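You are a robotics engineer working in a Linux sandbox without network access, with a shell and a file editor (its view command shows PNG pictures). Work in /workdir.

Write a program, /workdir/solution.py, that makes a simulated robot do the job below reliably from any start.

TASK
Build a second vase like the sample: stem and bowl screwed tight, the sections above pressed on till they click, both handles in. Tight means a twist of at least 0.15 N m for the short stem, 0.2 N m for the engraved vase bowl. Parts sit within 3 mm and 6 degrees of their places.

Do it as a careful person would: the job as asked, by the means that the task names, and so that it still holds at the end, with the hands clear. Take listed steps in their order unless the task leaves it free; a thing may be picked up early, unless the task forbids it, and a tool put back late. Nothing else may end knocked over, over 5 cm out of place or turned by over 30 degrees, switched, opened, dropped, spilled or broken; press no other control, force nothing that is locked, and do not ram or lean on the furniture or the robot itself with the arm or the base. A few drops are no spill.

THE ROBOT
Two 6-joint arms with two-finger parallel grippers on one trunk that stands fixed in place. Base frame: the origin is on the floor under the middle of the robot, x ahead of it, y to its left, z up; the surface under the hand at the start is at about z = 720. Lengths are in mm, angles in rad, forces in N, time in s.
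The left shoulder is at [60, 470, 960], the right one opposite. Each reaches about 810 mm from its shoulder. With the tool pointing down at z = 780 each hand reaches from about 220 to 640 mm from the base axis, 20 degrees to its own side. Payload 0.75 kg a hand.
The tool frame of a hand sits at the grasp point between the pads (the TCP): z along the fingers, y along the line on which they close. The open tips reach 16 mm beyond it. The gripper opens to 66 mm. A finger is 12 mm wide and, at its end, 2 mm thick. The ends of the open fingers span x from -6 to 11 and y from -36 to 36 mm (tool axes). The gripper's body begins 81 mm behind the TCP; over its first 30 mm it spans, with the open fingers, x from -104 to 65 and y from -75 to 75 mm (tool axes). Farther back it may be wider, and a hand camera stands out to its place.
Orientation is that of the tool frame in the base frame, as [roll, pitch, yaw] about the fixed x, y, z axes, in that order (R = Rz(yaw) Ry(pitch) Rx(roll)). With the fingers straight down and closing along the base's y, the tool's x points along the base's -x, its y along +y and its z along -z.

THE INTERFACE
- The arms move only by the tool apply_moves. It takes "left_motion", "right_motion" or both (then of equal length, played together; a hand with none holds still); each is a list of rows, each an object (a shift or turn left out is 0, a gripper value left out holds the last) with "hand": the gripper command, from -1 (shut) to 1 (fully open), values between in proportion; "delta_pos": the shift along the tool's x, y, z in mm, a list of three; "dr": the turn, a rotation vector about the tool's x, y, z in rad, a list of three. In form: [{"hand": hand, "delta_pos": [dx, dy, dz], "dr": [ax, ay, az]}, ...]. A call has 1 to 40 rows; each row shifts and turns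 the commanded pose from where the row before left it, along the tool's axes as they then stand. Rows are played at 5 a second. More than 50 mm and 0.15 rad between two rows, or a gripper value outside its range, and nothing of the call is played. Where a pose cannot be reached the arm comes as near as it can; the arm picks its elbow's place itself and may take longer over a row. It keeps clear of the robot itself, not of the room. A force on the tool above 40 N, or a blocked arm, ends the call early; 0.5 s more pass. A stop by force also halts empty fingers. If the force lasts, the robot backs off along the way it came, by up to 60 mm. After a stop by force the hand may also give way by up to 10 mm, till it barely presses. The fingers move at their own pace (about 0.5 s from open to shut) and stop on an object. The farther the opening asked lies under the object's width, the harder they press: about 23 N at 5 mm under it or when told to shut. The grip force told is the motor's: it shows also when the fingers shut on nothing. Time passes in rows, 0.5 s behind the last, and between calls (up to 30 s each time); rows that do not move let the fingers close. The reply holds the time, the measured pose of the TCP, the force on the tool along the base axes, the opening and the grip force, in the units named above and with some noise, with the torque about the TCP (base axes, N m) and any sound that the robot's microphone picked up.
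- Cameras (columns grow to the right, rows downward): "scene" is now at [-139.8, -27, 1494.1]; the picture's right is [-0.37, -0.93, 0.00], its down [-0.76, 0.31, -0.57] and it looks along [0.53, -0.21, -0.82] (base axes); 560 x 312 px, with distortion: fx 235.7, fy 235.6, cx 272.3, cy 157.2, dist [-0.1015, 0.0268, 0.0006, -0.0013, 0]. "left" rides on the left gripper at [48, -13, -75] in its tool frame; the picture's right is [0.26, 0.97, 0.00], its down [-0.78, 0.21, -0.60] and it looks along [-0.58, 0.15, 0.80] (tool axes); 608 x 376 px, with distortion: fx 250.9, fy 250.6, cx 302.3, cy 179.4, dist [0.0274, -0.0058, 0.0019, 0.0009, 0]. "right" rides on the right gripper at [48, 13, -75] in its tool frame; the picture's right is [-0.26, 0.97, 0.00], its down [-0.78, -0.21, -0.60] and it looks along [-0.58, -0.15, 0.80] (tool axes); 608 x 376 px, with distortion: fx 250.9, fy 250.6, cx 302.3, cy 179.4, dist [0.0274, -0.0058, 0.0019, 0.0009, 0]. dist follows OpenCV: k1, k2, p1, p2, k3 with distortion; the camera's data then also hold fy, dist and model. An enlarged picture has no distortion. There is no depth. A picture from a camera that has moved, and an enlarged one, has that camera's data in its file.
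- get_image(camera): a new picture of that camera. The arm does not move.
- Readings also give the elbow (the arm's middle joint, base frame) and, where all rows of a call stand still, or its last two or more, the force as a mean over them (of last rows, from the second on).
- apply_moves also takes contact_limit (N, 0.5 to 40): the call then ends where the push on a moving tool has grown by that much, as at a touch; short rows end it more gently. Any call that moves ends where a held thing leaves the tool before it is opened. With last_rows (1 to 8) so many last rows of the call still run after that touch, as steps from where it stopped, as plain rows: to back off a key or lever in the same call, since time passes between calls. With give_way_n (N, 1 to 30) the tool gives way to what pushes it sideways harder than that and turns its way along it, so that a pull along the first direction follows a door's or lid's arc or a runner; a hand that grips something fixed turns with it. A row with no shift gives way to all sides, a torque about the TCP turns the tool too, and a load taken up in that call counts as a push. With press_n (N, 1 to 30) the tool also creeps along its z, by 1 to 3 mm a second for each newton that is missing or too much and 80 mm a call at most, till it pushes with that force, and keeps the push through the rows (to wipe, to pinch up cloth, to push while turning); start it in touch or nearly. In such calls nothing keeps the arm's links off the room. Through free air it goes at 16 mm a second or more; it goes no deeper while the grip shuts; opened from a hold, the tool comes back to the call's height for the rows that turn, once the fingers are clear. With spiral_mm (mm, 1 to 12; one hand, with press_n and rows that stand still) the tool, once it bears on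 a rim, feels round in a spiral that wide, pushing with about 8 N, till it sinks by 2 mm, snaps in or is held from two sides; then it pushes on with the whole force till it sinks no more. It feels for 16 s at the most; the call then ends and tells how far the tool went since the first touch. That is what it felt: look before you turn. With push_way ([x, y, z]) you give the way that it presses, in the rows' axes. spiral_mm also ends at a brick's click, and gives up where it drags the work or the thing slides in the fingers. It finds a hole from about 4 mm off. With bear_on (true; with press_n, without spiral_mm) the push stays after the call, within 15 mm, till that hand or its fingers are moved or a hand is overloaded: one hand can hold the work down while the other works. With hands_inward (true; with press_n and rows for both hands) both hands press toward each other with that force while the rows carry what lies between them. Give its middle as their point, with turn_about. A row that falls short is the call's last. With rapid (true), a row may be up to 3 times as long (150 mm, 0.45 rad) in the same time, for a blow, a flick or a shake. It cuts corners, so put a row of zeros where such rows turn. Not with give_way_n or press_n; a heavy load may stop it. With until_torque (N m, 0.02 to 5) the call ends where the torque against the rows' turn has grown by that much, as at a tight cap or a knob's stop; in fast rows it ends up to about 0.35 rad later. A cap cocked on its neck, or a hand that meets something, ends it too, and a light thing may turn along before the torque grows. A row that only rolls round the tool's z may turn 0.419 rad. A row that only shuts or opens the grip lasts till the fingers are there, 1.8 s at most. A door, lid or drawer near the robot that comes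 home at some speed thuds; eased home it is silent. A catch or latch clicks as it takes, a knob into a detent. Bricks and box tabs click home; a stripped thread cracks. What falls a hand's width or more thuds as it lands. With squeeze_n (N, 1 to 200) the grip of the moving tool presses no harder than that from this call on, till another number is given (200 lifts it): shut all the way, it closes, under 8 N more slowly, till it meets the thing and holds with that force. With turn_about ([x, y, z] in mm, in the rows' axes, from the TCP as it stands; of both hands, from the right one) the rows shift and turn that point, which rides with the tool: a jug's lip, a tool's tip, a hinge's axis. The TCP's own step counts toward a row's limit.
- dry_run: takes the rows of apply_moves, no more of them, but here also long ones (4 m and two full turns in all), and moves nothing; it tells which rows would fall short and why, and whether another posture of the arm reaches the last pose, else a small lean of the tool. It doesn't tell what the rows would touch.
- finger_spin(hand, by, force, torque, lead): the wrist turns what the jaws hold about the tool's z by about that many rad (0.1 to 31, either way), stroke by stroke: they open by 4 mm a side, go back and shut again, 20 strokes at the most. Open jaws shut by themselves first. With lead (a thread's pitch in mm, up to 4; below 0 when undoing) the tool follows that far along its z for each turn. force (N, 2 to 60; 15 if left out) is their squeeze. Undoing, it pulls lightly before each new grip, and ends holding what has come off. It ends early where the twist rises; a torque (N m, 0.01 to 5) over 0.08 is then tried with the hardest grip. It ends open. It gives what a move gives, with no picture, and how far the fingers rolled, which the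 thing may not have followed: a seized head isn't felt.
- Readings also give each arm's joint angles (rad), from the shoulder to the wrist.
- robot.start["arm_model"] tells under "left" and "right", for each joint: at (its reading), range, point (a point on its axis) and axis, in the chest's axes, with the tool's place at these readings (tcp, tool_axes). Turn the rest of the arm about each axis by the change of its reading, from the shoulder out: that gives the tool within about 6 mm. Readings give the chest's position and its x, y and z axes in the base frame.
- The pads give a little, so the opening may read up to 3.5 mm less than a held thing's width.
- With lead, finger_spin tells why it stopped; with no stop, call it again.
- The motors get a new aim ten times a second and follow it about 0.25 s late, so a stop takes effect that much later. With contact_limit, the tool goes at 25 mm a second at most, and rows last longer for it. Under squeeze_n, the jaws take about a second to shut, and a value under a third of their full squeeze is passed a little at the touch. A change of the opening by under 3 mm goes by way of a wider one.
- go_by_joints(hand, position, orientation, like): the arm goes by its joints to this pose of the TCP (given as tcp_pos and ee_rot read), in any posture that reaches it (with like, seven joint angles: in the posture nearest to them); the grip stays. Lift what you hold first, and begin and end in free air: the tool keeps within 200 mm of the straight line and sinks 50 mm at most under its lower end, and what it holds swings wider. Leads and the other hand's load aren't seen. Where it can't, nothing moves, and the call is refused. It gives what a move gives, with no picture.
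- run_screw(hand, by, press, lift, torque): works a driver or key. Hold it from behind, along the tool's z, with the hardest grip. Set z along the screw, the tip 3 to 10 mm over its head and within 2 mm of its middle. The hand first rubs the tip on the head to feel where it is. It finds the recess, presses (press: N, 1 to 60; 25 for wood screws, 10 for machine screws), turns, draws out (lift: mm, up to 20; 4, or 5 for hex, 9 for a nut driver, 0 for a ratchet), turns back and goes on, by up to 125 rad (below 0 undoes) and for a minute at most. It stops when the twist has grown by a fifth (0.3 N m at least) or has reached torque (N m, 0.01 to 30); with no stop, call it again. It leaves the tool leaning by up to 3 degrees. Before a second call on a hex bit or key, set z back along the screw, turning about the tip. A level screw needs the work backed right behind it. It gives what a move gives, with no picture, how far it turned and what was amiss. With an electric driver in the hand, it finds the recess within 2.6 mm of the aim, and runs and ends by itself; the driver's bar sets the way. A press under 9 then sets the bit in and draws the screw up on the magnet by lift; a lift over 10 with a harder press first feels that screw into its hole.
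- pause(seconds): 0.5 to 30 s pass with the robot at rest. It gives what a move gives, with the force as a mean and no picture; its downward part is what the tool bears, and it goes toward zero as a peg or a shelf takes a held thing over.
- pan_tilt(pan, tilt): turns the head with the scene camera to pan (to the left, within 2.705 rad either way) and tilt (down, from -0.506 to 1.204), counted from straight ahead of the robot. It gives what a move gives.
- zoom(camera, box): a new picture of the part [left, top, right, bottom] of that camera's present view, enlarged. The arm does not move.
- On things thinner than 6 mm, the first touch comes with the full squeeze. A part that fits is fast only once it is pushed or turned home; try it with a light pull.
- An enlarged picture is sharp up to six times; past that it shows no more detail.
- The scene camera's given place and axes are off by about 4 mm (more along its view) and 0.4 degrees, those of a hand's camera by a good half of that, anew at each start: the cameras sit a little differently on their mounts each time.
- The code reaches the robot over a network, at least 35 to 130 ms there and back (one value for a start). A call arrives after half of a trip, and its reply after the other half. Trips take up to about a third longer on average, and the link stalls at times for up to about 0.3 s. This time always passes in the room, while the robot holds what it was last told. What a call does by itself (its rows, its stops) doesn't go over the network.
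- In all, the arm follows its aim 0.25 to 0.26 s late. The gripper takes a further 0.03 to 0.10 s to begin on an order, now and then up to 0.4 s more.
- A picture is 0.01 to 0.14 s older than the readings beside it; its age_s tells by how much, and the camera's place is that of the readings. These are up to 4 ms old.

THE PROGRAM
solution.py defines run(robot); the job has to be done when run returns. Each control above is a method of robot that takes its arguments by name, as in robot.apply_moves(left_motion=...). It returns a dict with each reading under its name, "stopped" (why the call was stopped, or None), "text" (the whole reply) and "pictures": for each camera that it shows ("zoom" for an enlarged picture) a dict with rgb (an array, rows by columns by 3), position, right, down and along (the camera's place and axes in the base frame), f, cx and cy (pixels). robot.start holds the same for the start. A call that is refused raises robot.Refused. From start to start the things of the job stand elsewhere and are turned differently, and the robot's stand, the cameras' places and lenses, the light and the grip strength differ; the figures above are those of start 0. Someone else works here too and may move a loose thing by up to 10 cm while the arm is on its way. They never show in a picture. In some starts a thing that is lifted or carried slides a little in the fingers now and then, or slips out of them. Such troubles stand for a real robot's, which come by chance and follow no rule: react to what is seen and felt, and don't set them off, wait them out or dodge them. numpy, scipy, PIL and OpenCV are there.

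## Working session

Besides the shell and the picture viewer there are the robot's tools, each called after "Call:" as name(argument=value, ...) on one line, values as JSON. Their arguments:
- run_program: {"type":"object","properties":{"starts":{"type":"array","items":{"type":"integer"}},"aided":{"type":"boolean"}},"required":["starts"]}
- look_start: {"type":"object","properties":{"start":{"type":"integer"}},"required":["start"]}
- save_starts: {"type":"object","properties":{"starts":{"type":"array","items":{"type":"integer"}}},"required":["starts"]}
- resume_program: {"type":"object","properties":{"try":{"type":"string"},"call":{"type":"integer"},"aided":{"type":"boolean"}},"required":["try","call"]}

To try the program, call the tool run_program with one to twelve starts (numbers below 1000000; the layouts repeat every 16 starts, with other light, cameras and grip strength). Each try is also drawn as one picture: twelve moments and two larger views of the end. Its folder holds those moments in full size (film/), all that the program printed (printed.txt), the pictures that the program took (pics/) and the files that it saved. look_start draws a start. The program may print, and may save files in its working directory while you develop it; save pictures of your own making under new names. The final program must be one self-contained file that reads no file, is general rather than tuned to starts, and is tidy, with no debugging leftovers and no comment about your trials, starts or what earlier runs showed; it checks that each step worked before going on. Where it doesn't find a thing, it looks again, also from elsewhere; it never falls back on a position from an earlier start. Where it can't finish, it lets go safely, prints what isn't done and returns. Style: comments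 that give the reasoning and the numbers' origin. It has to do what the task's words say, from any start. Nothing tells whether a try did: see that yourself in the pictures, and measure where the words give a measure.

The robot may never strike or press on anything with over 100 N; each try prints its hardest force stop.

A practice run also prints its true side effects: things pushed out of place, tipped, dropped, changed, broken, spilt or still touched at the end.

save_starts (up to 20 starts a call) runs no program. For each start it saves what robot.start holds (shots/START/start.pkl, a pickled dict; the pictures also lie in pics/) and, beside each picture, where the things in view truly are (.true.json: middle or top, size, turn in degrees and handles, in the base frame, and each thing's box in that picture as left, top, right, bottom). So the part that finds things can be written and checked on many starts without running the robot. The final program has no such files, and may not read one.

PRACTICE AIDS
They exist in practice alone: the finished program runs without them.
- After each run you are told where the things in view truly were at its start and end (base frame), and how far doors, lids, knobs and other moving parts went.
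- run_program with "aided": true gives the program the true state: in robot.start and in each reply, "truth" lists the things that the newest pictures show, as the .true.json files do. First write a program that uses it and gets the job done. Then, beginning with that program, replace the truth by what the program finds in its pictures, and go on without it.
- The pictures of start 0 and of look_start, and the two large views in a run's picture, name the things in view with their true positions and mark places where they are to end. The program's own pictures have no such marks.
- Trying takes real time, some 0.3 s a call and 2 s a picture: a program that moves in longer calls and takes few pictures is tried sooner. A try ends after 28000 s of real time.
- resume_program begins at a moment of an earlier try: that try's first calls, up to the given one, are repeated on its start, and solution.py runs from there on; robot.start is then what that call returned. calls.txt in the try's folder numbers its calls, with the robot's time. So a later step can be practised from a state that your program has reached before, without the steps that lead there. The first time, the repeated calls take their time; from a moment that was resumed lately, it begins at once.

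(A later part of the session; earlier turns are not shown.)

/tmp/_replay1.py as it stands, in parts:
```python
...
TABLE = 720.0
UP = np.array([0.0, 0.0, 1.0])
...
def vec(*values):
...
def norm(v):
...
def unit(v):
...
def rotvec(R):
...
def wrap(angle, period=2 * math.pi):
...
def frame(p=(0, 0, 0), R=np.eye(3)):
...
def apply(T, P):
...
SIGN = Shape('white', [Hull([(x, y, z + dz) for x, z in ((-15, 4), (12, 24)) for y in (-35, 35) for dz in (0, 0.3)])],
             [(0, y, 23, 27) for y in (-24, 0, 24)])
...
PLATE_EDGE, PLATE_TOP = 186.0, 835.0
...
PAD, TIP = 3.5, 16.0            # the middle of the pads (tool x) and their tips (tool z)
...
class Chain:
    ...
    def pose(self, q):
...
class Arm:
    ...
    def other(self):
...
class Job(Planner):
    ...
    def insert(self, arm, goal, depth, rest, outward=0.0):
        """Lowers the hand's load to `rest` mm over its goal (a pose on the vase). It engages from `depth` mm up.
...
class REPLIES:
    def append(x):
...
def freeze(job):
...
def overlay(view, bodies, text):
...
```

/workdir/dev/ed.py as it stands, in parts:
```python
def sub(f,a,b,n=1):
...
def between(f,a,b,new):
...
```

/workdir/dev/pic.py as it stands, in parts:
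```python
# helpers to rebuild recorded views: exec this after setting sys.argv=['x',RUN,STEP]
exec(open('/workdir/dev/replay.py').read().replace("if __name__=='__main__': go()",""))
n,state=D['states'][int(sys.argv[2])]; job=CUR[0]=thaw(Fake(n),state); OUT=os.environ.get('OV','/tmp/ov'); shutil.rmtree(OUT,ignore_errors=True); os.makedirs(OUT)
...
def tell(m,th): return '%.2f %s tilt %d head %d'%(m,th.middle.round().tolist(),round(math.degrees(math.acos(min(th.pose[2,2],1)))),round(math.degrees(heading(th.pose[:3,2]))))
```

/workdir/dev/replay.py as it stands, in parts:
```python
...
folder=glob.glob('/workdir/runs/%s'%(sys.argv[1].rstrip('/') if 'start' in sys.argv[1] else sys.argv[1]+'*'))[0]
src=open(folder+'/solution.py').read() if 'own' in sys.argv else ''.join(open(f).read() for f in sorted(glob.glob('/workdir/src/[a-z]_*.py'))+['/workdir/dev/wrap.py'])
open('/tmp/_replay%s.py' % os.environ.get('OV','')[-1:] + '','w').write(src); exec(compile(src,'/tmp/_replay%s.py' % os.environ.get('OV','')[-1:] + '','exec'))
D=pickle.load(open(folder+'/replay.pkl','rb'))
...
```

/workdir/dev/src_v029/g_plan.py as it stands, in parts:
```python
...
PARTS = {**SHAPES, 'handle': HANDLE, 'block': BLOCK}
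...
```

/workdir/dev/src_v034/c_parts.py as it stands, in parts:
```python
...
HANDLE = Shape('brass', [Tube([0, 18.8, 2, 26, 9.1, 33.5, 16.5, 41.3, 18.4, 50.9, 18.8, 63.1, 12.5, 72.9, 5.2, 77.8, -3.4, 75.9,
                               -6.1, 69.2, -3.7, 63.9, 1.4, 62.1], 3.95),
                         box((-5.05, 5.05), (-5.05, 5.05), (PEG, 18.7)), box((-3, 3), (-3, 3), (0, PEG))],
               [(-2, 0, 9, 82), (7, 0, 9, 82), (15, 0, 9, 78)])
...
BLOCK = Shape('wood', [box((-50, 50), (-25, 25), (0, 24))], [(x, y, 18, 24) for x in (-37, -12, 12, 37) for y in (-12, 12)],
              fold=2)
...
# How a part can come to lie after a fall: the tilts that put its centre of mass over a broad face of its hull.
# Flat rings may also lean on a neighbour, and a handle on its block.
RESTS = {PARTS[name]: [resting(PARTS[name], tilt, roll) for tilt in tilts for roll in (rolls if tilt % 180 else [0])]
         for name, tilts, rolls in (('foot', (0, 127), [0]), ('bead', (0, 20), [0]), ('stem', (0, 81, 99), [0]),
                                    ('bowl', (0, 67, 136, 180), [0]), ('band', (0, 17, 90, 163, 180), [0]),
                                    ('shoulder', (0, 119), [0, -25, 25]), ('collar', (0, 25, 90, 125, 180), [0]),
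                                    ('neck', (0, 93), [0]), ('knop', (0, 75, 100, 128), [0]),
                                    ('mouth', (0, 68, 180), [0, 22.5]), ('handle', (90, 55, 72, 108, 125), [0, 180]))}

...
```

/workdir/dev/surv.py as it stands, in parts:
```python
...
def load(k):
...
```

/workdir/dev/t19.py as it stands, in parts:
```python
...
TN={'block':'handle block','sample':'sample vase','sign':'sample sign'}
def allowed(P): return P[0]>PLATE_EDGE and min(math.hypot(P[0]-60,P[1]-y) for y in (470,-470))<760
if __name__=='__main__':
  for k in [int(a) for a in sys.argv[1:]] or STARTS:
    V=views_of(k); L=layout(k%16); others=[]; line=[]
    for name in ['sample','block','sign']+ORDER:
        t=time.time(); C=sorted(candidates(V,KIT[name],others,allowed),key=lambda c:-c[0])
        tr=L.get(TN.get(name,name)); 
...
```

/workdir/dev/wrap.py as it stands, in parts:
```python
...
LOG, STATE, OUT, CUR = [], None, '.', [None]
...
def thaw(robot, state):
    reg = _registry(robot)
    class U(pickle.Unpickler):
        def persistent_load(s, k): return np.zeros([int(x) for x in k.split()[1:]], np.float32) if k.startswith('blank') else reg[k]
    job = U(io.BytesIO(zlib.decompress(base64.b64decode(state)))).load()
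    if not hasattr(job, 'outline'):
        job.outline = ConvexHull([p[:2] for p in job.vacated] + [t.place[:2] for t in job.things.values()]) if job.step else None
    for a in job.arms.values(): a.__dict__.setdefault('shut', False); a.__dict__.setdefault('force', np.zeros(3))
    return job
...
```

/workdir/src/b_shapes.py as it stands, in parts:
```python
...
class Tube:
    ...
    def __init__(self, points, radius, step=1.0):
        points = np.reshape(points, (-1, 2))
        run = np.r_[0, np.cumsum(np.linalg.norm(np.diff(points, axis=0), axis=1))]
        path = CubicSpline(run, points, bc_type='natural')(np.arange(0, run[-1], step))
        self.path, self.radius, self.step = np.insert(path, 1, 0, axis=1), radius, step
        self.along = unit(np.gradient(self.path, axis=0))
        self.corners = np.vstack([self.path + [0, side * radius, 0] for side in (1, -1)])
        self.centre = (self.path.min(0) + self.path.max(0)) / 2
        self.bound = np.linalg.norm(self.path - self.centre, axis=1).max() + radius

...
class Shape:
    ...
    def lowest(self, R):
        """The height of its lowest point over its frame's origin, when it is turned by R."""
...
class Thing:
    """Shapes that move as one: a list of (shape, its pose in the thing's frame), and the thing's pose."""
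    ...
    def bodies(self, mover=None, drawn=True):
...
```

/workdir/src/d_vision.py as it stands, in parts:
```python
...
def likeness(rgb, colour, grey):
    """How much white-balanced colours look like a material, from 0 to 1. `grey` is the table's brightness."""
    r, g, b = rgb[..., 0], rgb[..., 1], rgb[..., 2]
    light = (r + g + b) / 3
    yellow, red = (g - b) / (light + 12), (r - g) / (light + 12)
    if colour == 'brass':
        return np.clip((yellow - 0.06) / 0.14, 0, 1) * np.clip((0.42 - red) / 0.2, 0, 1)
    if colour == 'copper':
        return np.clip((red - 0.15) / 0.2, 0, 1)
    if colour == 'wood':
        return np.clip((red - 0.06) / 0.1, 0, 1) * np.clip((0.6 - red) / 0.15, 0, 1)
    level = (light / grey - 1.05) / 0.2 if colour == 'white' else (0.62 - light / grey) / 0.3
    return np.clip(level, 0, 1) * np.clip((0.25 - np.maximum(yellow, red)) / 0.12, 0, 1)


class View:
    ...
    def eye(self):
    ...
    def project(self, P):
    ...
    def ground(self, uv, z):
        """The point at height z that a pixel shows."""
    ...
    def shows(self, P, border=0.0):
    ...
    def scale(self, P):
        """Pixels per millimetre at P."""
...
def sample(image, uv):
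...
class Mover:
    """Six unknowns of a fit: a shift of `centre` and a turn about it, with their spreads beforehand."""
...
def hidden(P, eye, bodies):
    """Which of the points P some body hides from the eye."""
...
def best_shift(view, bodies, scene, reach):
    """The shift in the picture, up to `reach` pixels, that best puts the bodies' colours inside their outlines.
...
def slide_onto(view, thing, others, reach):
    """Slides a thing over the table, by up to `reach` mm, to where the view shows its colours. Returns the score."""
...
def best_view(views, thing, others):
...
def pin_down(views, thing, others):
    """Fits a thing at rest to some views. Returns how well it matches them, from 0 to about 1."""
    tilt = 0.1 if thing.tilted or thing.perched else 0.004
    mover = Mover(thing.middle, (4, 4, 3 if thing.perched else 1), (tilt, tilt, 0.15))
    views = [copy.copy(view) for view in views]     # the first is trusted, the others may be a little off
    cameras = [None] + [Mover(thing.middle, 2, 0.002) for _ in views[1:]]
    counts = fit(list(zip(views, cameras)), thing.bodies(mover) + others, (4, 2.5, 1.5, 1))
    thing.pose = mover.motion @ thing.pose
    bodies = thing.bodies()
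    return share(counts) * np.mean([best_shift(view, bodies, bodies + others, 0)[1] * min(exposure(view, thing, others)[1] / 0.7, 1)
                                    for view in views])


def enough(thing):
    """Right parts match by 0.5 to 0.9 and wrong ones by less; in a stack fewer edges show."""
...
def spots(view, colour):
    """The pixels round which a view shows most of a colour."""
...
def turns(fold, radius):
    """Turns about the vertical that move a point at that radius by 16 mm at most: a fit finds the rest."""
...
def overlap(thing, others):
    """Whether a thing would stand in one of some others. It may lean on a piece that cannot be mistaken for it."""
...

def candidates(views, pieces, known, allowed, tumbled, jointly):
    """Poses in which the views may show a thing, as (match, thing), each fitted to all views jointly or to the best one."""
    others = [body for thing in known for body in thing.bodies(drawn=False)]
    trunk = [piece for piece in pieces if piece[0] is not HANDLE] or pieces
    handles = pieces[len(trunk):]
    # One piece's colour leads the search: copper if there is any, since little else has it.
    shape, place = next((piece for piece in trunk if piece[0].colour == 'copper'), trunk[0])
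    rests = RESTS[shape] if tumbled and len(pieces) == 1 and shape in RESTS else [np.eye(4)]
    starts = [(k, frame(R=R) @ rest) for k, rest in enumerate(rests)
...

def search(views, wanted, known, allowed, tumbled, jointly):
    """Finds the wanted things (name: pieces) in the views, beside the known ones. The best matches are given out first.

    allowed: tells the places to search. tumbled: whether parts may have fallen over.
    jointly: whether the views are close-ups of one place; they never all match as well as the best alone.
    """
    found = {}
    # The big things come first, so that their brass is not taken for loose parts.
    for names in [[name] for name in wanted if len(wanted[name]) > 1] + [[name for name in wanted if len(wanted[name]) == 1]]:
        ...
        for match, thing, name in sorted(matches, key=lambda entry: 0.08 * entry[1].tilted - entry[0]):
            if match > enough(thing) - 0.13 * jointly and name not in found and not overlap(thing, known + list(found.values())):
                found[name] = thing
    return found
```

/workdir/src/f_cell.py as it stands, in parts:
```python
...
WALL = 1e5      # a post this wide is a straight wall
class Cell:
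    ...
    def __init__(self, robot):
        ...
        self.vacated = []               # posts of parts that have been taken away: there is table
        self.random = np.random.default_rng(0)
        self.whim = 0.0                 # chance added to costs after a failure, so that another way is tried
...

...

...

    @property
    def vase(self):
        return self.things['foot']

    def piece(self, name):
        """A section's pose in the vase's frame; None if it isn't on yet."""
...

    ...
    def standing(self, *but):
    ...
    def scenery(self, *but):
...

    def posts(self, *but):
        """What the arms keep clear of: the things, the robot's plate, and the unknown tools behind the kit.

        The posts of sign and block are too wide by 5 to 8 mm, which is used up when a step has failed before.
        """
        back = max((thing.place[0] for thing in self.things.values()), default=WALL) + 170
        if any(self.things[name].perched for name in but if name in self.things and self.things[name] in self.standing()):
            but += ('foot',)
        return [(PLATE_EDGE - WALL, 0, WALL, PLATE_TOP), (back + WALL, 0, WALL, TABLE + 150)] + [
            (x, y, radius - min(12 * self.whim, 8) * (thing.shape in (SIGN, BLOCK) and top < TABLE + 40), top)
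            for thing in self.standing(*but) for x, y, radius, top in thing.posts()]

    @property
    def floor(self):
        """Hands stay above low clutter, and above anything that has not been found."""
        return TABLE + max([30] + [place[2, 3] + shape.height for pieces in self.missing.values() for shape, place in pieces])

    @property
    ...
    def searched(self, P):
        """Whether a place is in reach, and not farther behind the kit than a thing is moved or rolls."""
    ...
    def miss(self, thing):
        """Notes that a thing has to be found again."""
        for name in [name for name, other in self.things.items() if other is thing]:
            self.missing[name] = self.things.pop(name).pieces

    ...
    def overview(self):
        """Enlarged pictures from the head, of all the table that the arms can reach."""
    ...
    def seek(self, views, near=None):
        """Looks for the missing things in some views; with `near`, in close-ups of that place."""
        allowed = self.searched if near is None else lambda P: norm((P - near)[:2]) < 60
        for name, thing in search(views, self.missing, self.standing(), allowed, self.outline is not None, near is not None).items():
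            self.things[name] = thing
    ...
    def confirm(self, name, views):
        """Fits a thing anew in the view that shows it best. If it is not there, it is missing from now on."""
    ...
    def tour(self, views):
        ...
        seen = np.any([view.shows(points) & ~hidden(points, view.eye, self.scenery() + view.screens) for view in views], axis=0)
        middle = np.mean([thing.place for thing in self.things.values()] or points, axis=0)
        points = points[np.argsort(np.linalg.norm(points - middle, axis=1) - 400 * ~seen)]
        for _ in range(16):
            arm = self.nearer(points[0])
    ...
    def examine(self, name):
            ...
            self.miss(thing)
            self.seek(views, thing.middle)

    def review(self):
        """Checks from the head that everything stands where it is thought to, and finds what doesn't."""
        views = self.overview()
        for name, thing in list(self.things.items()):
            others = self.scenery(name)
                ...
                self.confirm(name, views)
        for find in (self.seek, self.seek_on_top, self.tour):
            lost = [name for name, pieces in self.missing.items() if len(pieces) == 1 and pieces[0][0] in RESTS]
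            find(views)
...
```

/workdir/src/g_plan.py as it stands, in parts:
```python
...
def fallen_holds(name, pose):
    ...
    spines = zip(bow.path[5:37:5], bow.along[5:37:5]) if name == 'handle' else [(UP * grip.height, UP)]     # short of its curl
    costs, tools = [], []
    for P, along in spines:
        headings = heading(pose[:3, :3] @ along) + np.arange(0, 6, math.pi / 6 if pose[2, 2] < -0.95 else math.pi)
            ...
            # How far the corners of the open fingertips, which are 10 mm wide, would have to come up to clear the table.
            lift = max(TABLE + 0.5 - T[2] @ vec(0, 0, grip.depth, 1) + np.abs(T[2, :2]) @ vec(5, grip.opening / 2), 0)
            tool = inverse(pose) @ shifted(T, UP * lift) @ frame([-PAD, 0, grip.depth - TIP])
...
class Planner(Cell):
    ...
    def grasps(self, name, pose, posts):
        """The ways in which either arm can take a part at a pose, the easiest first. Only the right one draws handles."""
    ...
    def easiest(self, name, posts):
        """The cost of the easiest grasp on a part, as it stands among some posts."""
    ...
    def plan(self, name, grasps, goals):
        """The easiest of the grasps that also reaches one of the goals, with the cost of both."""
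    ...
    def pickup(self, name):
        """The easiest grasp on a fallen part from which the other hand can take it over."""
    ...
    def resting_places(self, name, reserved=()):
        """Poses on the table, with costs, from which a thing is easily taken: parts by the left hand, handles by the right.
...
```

View /workdir/pics/m.png

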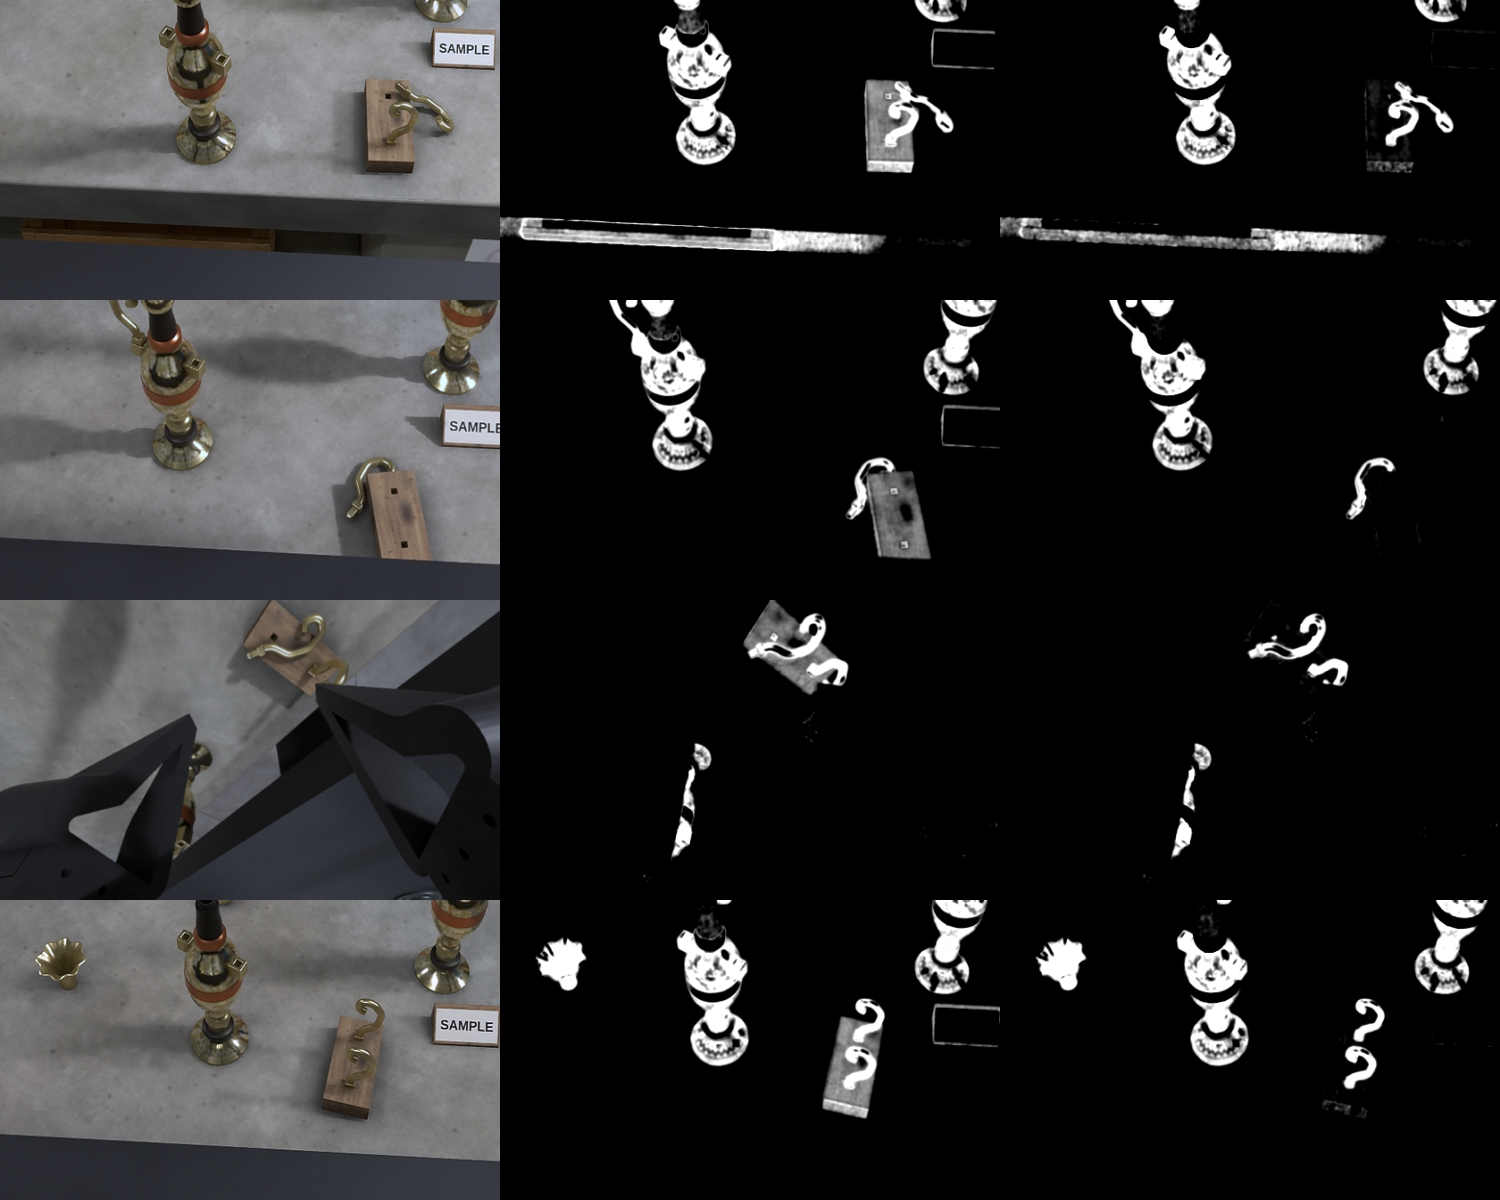

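```bash
cd /workdir/dev; cat > /tmp/e2.py <<'EOF'
import sys; sys.path.insert(0,'/workdir/dev')
from ed import *
sub('src/d_vision.py','''        return np.clip((yellow - 0.06) / 0.14, 0, 1) * np.clip((0.42 - red) / 0.2, 0, 1)
''','''        return np.clip((yellow - 0.06) / 0.14, 0, 1) * np.clip(np.minimum((0.42 - red) / 0.2, (yellow - red + 0.02) / 0.1), 0, 1)
''')
sub('src/b_shapes.py','''        self.corners = np.vstack([self.path + [0, side * radius, 0] for side in (1, -1)])
''','''        self.corners = np.vstack([self.path + radius * (math.cos(angle) * vec(0, 1, 0) + math.sin(angle) * np.cross(self.along, [0, 1, 0]))
                                  for angle in np.arange(8) * math.pi / 4])
''')
sub('src/c_parts.py',''', ('handle', (90, 55, 72, 108, 125), [0, 180]))}''',''')}
# A handle may lie flat, stand on its back, or lean on something in any way.
TUMBLES = Rotation.from_euler('zxz', list(itertools.product(range(0, 360, 30), (54, 72, 90, 108, 126), range(0, 360, 10))),
                              degrees=True).as_matrix()''')
sub('src/c_parts.py','# Flat rings may also lean on a neighbour, and a handle on its block.','# Flat rings may also lean on a neighbour.')
between('src/d_vision.py','def candidates(','def search(','''def bright_places(views, colour, level, apart, allowed, others):
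    """The places at a level where the views show a colour, each with the view that has it nearest to its middle."""
    seen = [(view, view.ground(uv, level), norm(uv / view.size - 0.5)) for view in views for uv in spots(view, colour)]
    places = []
    for view, P, _ in sorted(seen, key=lambda spot: spot[2]):
        if allowed(P) and all(norm(P - Q) > apart for _, Q in places) \\
                and not hidden(P[None] + UP * (level - TABLE), view.eye, others + view.screens)[0]:
            places.append((view, P))
    return places


def rough_poses(views, pieces, known, allowed, tumbled):
    """Poses in which a thing's colours would fill its outline in a view: the best four for each way that it may rest."""
    others = [body for thing in known for body in thing.bodies(drawn=False)]
    trunk = [piece for piece in pieces if piece[0] is not HANDLE]
    handles = pieces[len(trunk):]
    # One piece's colour leads the search: copper if there is any, since little else has it.
    shape, place = next((piece for piece in trunk if piece[0].colour == 'copper'), trunk[0])
    rests = RESTS[shape] if tumbled and len(pieces) == 1 and shape in RESTS else [np.eye(4)]
    level = TABLE + np.mean([apply(rest @ place, UP * shape.height / 2)[2] for rest in rests])
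    places, chosen = bright_places(views, shape.colour, level, 0.5 * shape.radius, allowed, others), []
    for rest in rests:
        rough, full = [], len(chosen) + 4
        for (view, P), R in itertools.product(places, turns(shape.fold, shape.radius) if abs(rest[2, 2]) > 0.99 else turns(1, 45)):
            thing = Thing(trunk, frame([*P[:2], TABLE], R) @ rest)
            rough.append((slide_onto(view, thing, others, max(shape.radius, shape.height / 2) + 8), thing))
        for score, thing in sorted(rough, key=lambda pair: -pair[0]):
            if score > 0.25 and len(chosen) < full and not overlap(thing, known) and all(
                    norm(thing.place - other.place) > 8 or norm(thing.pose[:3, 2] - other.pose[:3, 2]) > 0.25 for other in chosen):
                chosen.append(Thing(pieces, thing.pose))
    for thing in chosen if handles else []:     # they settle the turn that the rest leaves open
        view = best_view(views, thing, others)
        options = [Thing(handles, thing.pose @ frame(R=R)) for R in (turns(1, 4) if shape.fold else turns(1, 70))]
        thing.pose = max(options, key=lambda o: best_shift(view, o.bodies(), others, 6 * view.scale(o.middle))[1]).pose
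    return chosen


def rough_handles(views, known, allowed):
    """The same for a fallen handle: poses in which its middle line would run along a thin streak of unexplained brass."""
    others = [body for thing in known for body in thing.bodies(drawn=False)]
    middle = vec(6, 0, 45)
    spines = (np.vstack([UP * 3, UP * 9, UP * 15, HANDLE.solids[0].path[2::6]]) - middle) @ TUMBLES.swapaxes(1, 2)
    cell, steps, rough = 3.0, np.arange(-32, 33), []        # a grid across the line of sight
    for view in views:
        for _, P in bright_places([view], 'brass', TABLE + 14, 25, allowed, others):
            ray = unit(P - view.eye)
            first = unit(np.cross(ray, view.pose[:3, 0]))
            axes = np.array([first, np.cross(ray, first)])
            grid = P + cell * np.stack(np.meshgrid(steps, steps, indexing='ij'), -1) @ axes
            beyond = (grid + 60 * unit(grid - view.eye)).reshape(-1, 3)
            explained = hidden(beyond, view.eye, [body for body in others if body.shape.colour == 'brass']).reshape(grid.shape[:2])
            like = sample(view.like('brass'), view.project(grid)) * view.shows(grid)
            streak = cv2.GaussianBlur(like, (0, 0), 0.7) - cv2.GaussianBlur(like, (0, 0), 2.5) - 0.15      # 0.35 on a handle
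            streak[cv2.dilate(np.uint8(explained), np.ones((3, 3))) > 0] = -0.03
            flat = spines @ axes.T / cell
            length = np.linalg.norm(np.gradient(flat, axis=1), axis=-1)
            windows = np.lib.stride_tricks.sliding_window_view(streak, (29, 29))
            scores = sum(np.float32(length[:, k, None, None]) * windows[tuple(np.int32(flat[:, k].T + 18.5))] for k in range(flat.shape[1]))
            for k in np.argsort(-scores.max((1, 2)))[:60]:
                shift = np.array(np.unravel_index(scores[k].argmax(), (29, 29))) - 14
                rough.append((scores[k].max() + 0.5 * abs(TUMBLES[k, 2, 1]), view, P + cell * shift @ axes, TUMBLES[k]))
    chosen = []
    for score, view, P, R in sorted(rough, key=lambda entry: -entry[0]):
        for support in (0, BLOCK.height):
            level = TABLE + support - HANDLE.lowest(R) + R[2] @ middle
            thing = Thing([(HANDLE, np.eye(4))], frame(view.ground(view.project(P), level), R) @ frame(-middle))
            borne = not support or any(other.shape is BLOCK and norm(other.middle - thing.middle) < 65 for other in known)
            if score > 4 and len(chosen) < 16 and borne and all(
                    norm(thing.middle - other.middle) > 8 or norm(rotvec(R.T @ other.pose[:3, :3])) > 0.4 for other in chosen):
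                chosen.append(thing)
    return chosen


def candidates(views, pieces, known, allowed, tumbled, jointly):
    """Poses in which the views may show a thing, as (match, thing), each fitted to all views jointly or to the best one."""
    others = [body for thing in known for body in thing.bodies(drawn=False)]
    for thing in rough_handles(views, known, allowed) if pieces[0][0] is HANDLE else rough_poses(views, pieces, known, allowed, tumbled):
        view = best_view(views, thing, others)
        yield pin_down([view] + [other for other in views if jointly and other is not view], thing, others), thing


''')
sub('src/d_vision.py','''            if match > enough(thing) - 0.13 * jointly and name not in found and not overlap(thing, known + list(found.values())):
''','''            if match > enough(thing) - 0.13 * jointly and name not in found \\
                    and (thing.shape is HANDLE or not overlap(thing, known + list(found.values()))):
''')
sub('src/d_vision.py','''    tilt = 0.1 if thing.tilted or thing.perched else 0.004
    mover = Mover(thing.middle, (4, 4, 3 if thing.perched else 1), (tilt, tilt, 0.15))
''','''    tilt = 0.1 if thing.tilted or thing.perched else 0.004
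    mover = Mover(thing.middle, (4, 4, 3 if thing.perched else 1), (tilt, tilt, 0.15))
''')
sub('src/f_cell.py','if len(pieces) == 1 and pieces[0][0] in RESTS]','if len(pieces) == 1 and pieces[0][0] in (*RESTS, HANDLE)]')
EOF
python3 /tmp/e2.py; cat > t44.py <<'EOF'
# t44.py RUN STEP X Y group group…: the fallen handle's candidates; groups with commas are also fitted jointly
import sys,time; RUN,step,x,y=sys.argv[1:5]; groups=[[int(k) for k in g.split(',')] for g in sys.argv[5:]]; sys.argv=['x',RUN,step]
exec(open('/workdir/dev/pic.py').read())
b=job.things['block']; n,st=D['states'][int(step)]
# the handle nearer to the place has been drawn; known things are confirmed in the head views of the first group
vs=[view(k) for k in groups[0]]
best=None
for p in b.pieces[1:]:
    t=Thing([q for q in b.pieces if q is not p],b.pose); v=best_view(vs,t,job.scenery('block')); slide_onto(v,t,job.scenery('block'),9); m=pin_down([v],t,job.scenery('block'))
    if best is None or m>best[0]: best=m,t
job.things['block']=best[1]; job.confirm('foot',vs)
ims=[]
for i,ks in enumerate(groups):
    vs=[view(k) for k in ks]; t=time.time(); jointly=i>0 and len(ks)>1
    allowed=job.searched if not jointly else lambda P: norm(P[:2]-vec(x,y))<60
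    c=sorted(candidates(vs,[(HANDLE,np.eye(4))],job.standing(),allowed,True,jointly),key=lambda m:-m[0])
    print(RUN[-2:],ks,'|'.join(tell(*x)+' n%.2f'%x[1].pose[2,1] for x in c[:3]),'%.0fs'%(time.time()-t))
    if c and len(ims)<3:
        v=best_view(vs,c[0][1],job.scenery()); im=overlay(v,c[0][1].bodies(),''); uv=v.project(c[0][1].middle); 
        if v.pose[2,1]>0: uv=v.size-uv
        h=70*v.scale(c[0][1].middle); ims.append(cv2.warpAffine(im,np.array([[200/h,0,200-uv[0]*200/h],[0,200/h,170-uv[1]*200/h]]),(400,340)))
    if c and (i==0 or jointly): pickle.dump((freeze(job),c[0][1].pose),open('/tmp/handle%s.pkl'%RUN[-2:],'wb'))
while len(ims)<3: ims.append(np.zeros((340,400,3),np.uint8))
cv2.imwrite('/tmp/crop%s.png'%RUN[-2:],np.hstack(ims))
EOF
cd ..; export OMP_NUM_THREADS=1 OPENBLAS_NUM_THREADS=1
(OV=/tmp/ov1 python3 dev/t44.py 036_start56 13 394 -133 596,597,598,599,600,601 654 654,604,606; OV=/tmp/ov1 python3 dev/t44.py 036_start58 14 304 -63 753,754,755,756,757,758 767,769 761) & (OV=/tmp/ov2 python3 dev/t44.py 036_start61 14 289 -266 757,758,759,760,761,762 775 817,775,768;  OV=/tmp/ov2 python3 dev/t44.py 036_start63 13 290 -172 654,655,656,657,658,659 719 719,715,663); wait; python3 -c "
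import cv2,numpy as np
cv2.imwrite('pics/m.png',np.vstack([cv2.imread('/tmp/crop%d.png'%k) for k in (56,58,61,63)]))"
```

```text
Traceback (most recent call last):
  File "/workdir/dev/t44.py", line 6, in <module>
    vs=[view(k) for k in groups[0]]
        ~~~~^^^
  File "<string>", line 6, in view
IndexError: list index out of range
Traceback (most recent call last):
  File "/workdir/dev/t44.py", line 9, in <module>
    t=Thing([q for q in b.pieces if q is not p],b.pose); v=best_view(vs,t,job.scenery('block')); slide_onto(v,t,job.scenery('block'),9); m=pin_down([v],t,job.scenery('block'))
                                                                                                                                           ~~~~~~~~^^^^^^^^^^^^^^^^^^^^^^^^^^^^
  File "/tmp/_replay2.py", line 2661, in pin_down
    if sys._getframe(2).f_code.co_name == 'draw_handle': log('      block match %.2f' % match, 'z %.0f' % (thing.place[2] - TABLE))
       ~~~~~~~~~~~~~^^^
ValueError: call stack is not deep enough
Traceback (most recent call last):
  File "/workdir/dev/t44.py", line 6, in <module>
    vs=[view(k) for k in groups[0]]
        ~~~~^^^
  File "<string>", line 6, in view
IndexError: list index out of range
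Traceback (most recent call last):
  File "/workdir/dev/t44.py", line 9, in <module>
    t=Thing([q for q in b.pieces if q is not p],b.pose); v=best_view(vs,t,job.scenery('block')); slide_onto(v,t,job.scenery('block'),9); m=pin_down([v],t,job.scenery('block'))
                                                                                                                                           ~~~~~~~~^^^^^^^^^^^^^^^^^^^^^^^^^^^^
  File "/tmp/_replay2.py", line 2661, in pin_down
    if sys._getframe(2).f_code.co_name == 'draw_handle': log('      block match %.2f' % match, 'z %.0f' % (thing.place[2] - TABLE))
       ~~~~~~~~~~~~~^^^
ValueError: call stack is not deep enough
```

```bash
cd /workdir; export OMP_NUM_THREADS=1 OPENBLAS_NUM_THREADS=1; sed -i 's/m=pin_down(\[v\]/m=_pin_down([v]/; s/^vs=\[view(k) for k in groups\[0\]\]/groups[0]=[k for k in range(groups[0][0]-3,groups[0][-1]+3) if R[k][1]=="zoom" and R[k][2]["pictures"]["zoom"]["position"][2]>1400]; vs=[view(k) for k in groups[0]]/' dev/t44.py
cat > dev/t44.sh <<'EOF'
cd /workdir; export OMP_NUM_THREADS=1 OPENBLAS_NUM_THREADS=1
(OV=/tmp/ov1 python3 dev/t44.py 036_start56 13 394 -133 596,601 654 654,604,606; OV=/tmp/ov1 python3 dev/t44.py 036_start58 14 304 -63 753,758 767,769 761) & (OV=/tmp/ov2 python3 dev/t44.py 036_start61 14 289 -266 757,762 775 817,775,768;  OV=/tmp/ov2 python3 dev/t44.py 036_start63 13 290 -172 654,659 719 719,715,663); wait; python3 -c "
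import cv2,numpy as np
cv2.imwrite('pics/m.png',np.vstack([cv2.imread('/tmp/crop%d.png'%k) for k in (56,58,61,63)]))"
EOF
bash dev/t44.sh
```

```text
61 [757, 758, 759, 760, 761, 762] 0.63 [287.0, -262.0, 730.0] tilt 80 head 88 n0.04|0.61 [277.0, -255.0, 748.0] tilt 124 head 59 n-0.77|0.60 [264.0, -246.0, 772.0] tilt 126 head 57 n-0.75 4s
61 [775] 0.60 [292.0, -255.0, 746.0] tilt 43 head -87 n0.02|0.58 [290.0, -264.0, 739.0] tilt 112 head 88 n0.01|0.49 [294.0, -254.0, 772.0] tilt 115 head 91 n0.18 2s
61 [817, 775, 768] 0.51 [290.0, -263.0, 737.0] tilt 96 head 87 n0.02|0.45 [290.0, -263.0, 734.0] tilt 75 head 84 n-0.01|0.37 [292.0, -261.0, 745.0] tilt 62 head 82 n-0.05 5s
56 [597, 598, 599, 600, 601, 602] 0.77 [390.0, -131.0, 740.0] tilt 112 head -118 n0.81|0.74 [374.0, -127.0, 763.0] tilt 117 head -115 n0.77|0.64 [382.0, -129.0, 752.0] tilt 89 head -133 n-0.15 7s
56 [654] 0.52 [385.0, -129.0, 741.0] tilt 113 head -117 n0.81|0.52 [385.0, -127.0, 735.0] tilt 110 head -117 n0.87|0.45 [383.0, -133.0, 759.0] tilt 124 head -122 n0.78 2s
56 [654, 604, 606] 0.52 [385.0, -129.0, 741.0] tilt 114 head -116 n0.81|0.34 [384.0, -130.0, 747.0] tilt 116 head -115 n0.79|0.32 [385.0, -126.0, 735.0] tilt 105 head -118 n0.93 5s
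63 [654, 655, 656, 657, 658, 659] 0.26 [281.0, -162.0, 762.0] tilt 112 head 31 n0.49|0.16 [290.0, -147.0, 772.0] tilt 126 head 13 n-0.65|0.16 [295.0, -166.0, 738.0] tilt 112 head 31 n0.44 3s
63 [719] 0.48 [294.0, -176.0, 737.0] tilt 93 head -118 n-0.84|0.44 [296.0, -176.0, 748.0] tilt 96 head -119 n-0.99|0.37 [297.0, -177.0, 749.0] tilt 101 head -119 n-0.81 2s
63 [719, 715, 663] 0.46 [297.0, -175.0, 749.0] tilt 92 head -119 n-1.00|0.33 [296.0, -176.0, 754.0] tilt 99 head -119 n-0.98|0.31 [296.0, -176.0, 758.0] tilt 105 head -119 n-0.95 4s
58 [754, 755, 756, 757, 758, 759] 0.51 [299.0, -71.0, 725.0] tilt 94 head -36 n0.99|0.50 [499.0, 235.0, 747.0] tilt 127 head 21 n0.13|0.48 [292.0, -70.0, 735.0] tilt 92 head -36 n1.00 4s
58 [767, 769] 0.75 [298.0, -72.0, 723.0] tilt 91 head -36 n1.00|0.34 [300.0, -66.0, 736.0] tilt 70 head -24 n0.50|0.32 [300.0, -69.0, 731.0] tilt 81 head -33 n0.99 4s
58 [761] 0.51 [300.0, -72.0, 724.0] tilt 84 head -40 n0.99|0.38 [302.0, -76.0, 727.0] tilt 76 head -45 n0.87|0.33 [300.0, -77.0, 737.0] tilt 122 head -28 n0.52 2s
```

View /workdir/pics/m.png

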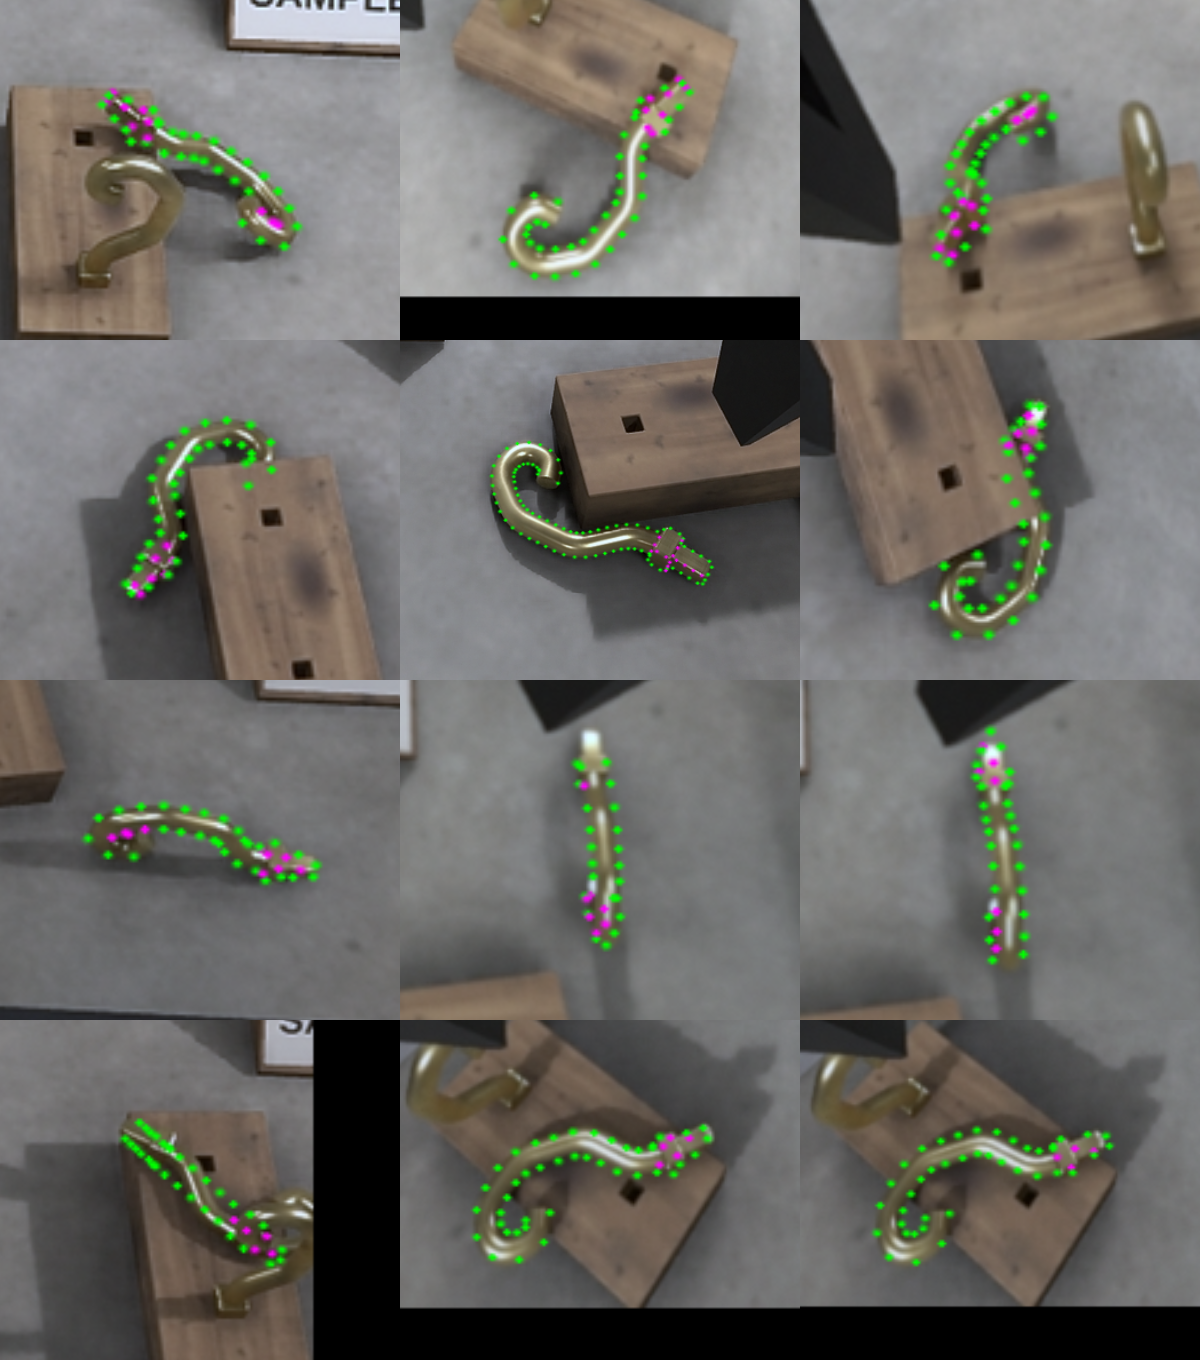

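```bash
cd /workdir/dev; cat > /tmp/e3.py <<'EOF'
import sys; sys.path.insert(0,'/workdir/dev')
from ed import *
sub('src/f_cell.py','''        self.random = np.random''','''        self.last_seen = None           # where the thing was that went missing last
        self.ruled_out = []             # places at which a missing part seemed to be, but wasn't
        self.random = np.random''')
sub('src/f_cell.py','''        """Notes that a thing has to be found again."""
''','''        """Notes that a thing has to be found again."""
        self.last_seen = thing.middle * [1, 1, 0] + UP * TABLE
''')
sub('src/f_cell.py','''        allowed = self.searched if near is None else lambda P: norm((P - near)[:2]) < 60
''','''        def allowed(P):
            if near is not None:
                return norm((P - near)[:2]) < 60
            return self.searched(P) and all(norm((P - Q)[:2]) > 45 for Q in self.ruled_out)

''')
sub('src/f_cell.py','''        middle = np.mean([thing.place for thing in self.things.values()] or points, axis=0)
        points = points[np.argsort(np.linalg.norm(points - middle, axis=1) - 400 * ~seen)]
''','''        middle = np.mean([thing.place for thing in self.things.values()], axis=0) if self.last_seen is None else self.last_seen
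        points = points[np.argsort(np.linalg.norm(points - middle, axis=1) * np.where(seen, 3, 1))]
''')
sub('src/f_cell.py','''            self.seek(views, thing.middle)
''','''            self.seek(views, thing.middle)
            self.ruled_out += [thing.middle] * (name in self.missing)
''')
sub('src/f_cell.py','''        views = self.overview()
        for name, thing in list(self.things.items()):''','''        views, self.ruled_out = self.overview(), []
        for name, thing in list(self.things.items()):''')
sub('src/f_cell.py','for find in (self.seek, self.seek_on_top, self.tour):','for find in (self.seek, self.seek_on_top, self.seek, self.tour, self.tour, self.tour):')
between('src/f_cell.py','''    def posts(self, *but):''','''    @property
    def floor''','''    def posts(self, *but):
        """What the arms keep clear of: the things, the robot's plate, and the unknown tools behind the kit.

        The posts of sign and block are too wide by 5 to 8 mm, which is used up when a step has failed before.
        To get at a part that rests on the vase or on the block, the fingers have to come close to that.
        """
        back = max((thing.place[0] for thing in self.things.values()), default=WALL) + 170
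        wanted = [thing for thing in self.standing() if thing not in self.standing(*but)]
        posts = [(PLATE_EDGE - WALL, 0, WALL, PLATE_TOP), (back + WALL, 0, WALL, TABLE + 150)]
        sunk = 8 * any(thing.shape is HANDLE and thing.middle[2] > TABLE + 15 for thing in wanted)
        for thing in self.standing(*but, *['foot'] * any(thing.perched for thing in wanted)):
            for x, y, radius, top in thing.posts():
                low = thing.shape in (SIGN, BLOCK) and top < TABLE + 40
                posts.append((x, y, radius - low * min(12 * self.whim, 8), top - low * sunk))
        return posts

''')
sub('src/g_plan.py','''    costs, tools = [], []
    for P, along in spines:''','''    costs, tools, level = [], [], pose[2, 3] + PARTS[name].lowest(pose[:3, :3])
    for P, along in spines:''')
sub('src/g_plan.py','lift = max(TABLE + 0.5 -','lift = max(level + 0.5 -')
sub('dev/wrap.py',"    for a in job.arms.values(): a.__dict__.setdefault('shut'","    job.__dict__.setdefault('last_seen', None); job.__dict__.setdefault('ruled_out', [])\n    for a in job.arms.values(): a.__dict__.setdefault('shut'")
EOF
python3 /tmp/e3.py; cat > t45.py <<'EOF'
import sys,time; RUN,step=sys.argv[1:3]; sys.argv=['x',RUN,step]
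exec(open('/workdir/dev/pic.py').read())
st,pose=pickle.load(open('/tmp/handle%s.pkl'%RUN[-2:],'rb')); job=CUR[0]=thaw(job.robot,st); job.things['handle']=Thing([(HANDLE,np.eye(4))],pose)
for w in (0,0.25,0.75):
    job.whim=w; t=time.time()
    g=job.grasps('handle',pose,job.posts('handle'))
    try: p=job.pickup('handle'); r='%s cost %.1f at %s'%(p.arm.hand,p.cost,apply(p.tool,[PAD,0,TIP-3.5]).round())
    except Trouble as e: r=e
    b=job.plan('block',job.grasps('block',job.things['block'].pose,job.posts('block')),job.resting_places('block')).cost
    print(RUN[-2:],w,len(g),'easiest %.1f'%job.easiest('handle',job.posts('handle')),'without block %.1f'%job.easiest('handle',job.posts('handle','block')),r,'block %.1f'%b,'%.0fs'%(time.time()-t))
EOF
cd ..;export OMP_NUM_THREADS=1 OPENBLAS_NUM_THREADS=1; (for a in "56 13" "58 14"; do OV=/tmp/ov1 python3 dev/t45.py 036_start$a; done) & (for a in "61 14" "63 13"; do OV=/tmp/ov2 python3 dev/t45.py 036_start$a; done); wait
```

```text
56 0 61 easiest 2.1 without block 0.1 right cost 5.6 at [18.  0. 47.] block inf 4s
56 0.25 81 easiest 1.9 without block 0.1 right cost 5.1 at [17.  0. 43.] block inf 3s
56 0.75 147 easiest 1.2 without block 0.2 right cost 4.6 at [17.  0. 43.] block inf 1s
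61 0 149 easiest 0.8 without block 0.5 right cost 5.2 at [18. -0. 47.] block inf 3s
61 0.25 149 easiest 0.9 without block 0.6 right cost 5.3 at [17. -0. 43.] block inf 3s
61 0.75 149 easiest 1.2 without block 0.7 right cost 5.4 at [17. -0. 43.] block inf 3s
58 0 0 easiest inf without block 0.1 no hand can pick up the fallen handle block inf 0s
58 0.25 0 easiest inf without block 0.2 no hand can pick up the fallen handle block inf 1s
58 0.75 0 easiest inf without block 0.3 no hand can pick up the fallen handle block inf 0s
63 0 43 easiest 1.4 without block 0.0 right cost 4.9 at [ 7.  0. 32.] block inf 5s
63 0.25 43 easiest 1.7 without block 0.1 right cost 5.2 at [ 7.  0. 32.] block inf 5s
63 0.75 43 easiest 1.8 without block 0.3 right cost 5.1 at [ 7.  0. 32.] block inf 3s
```

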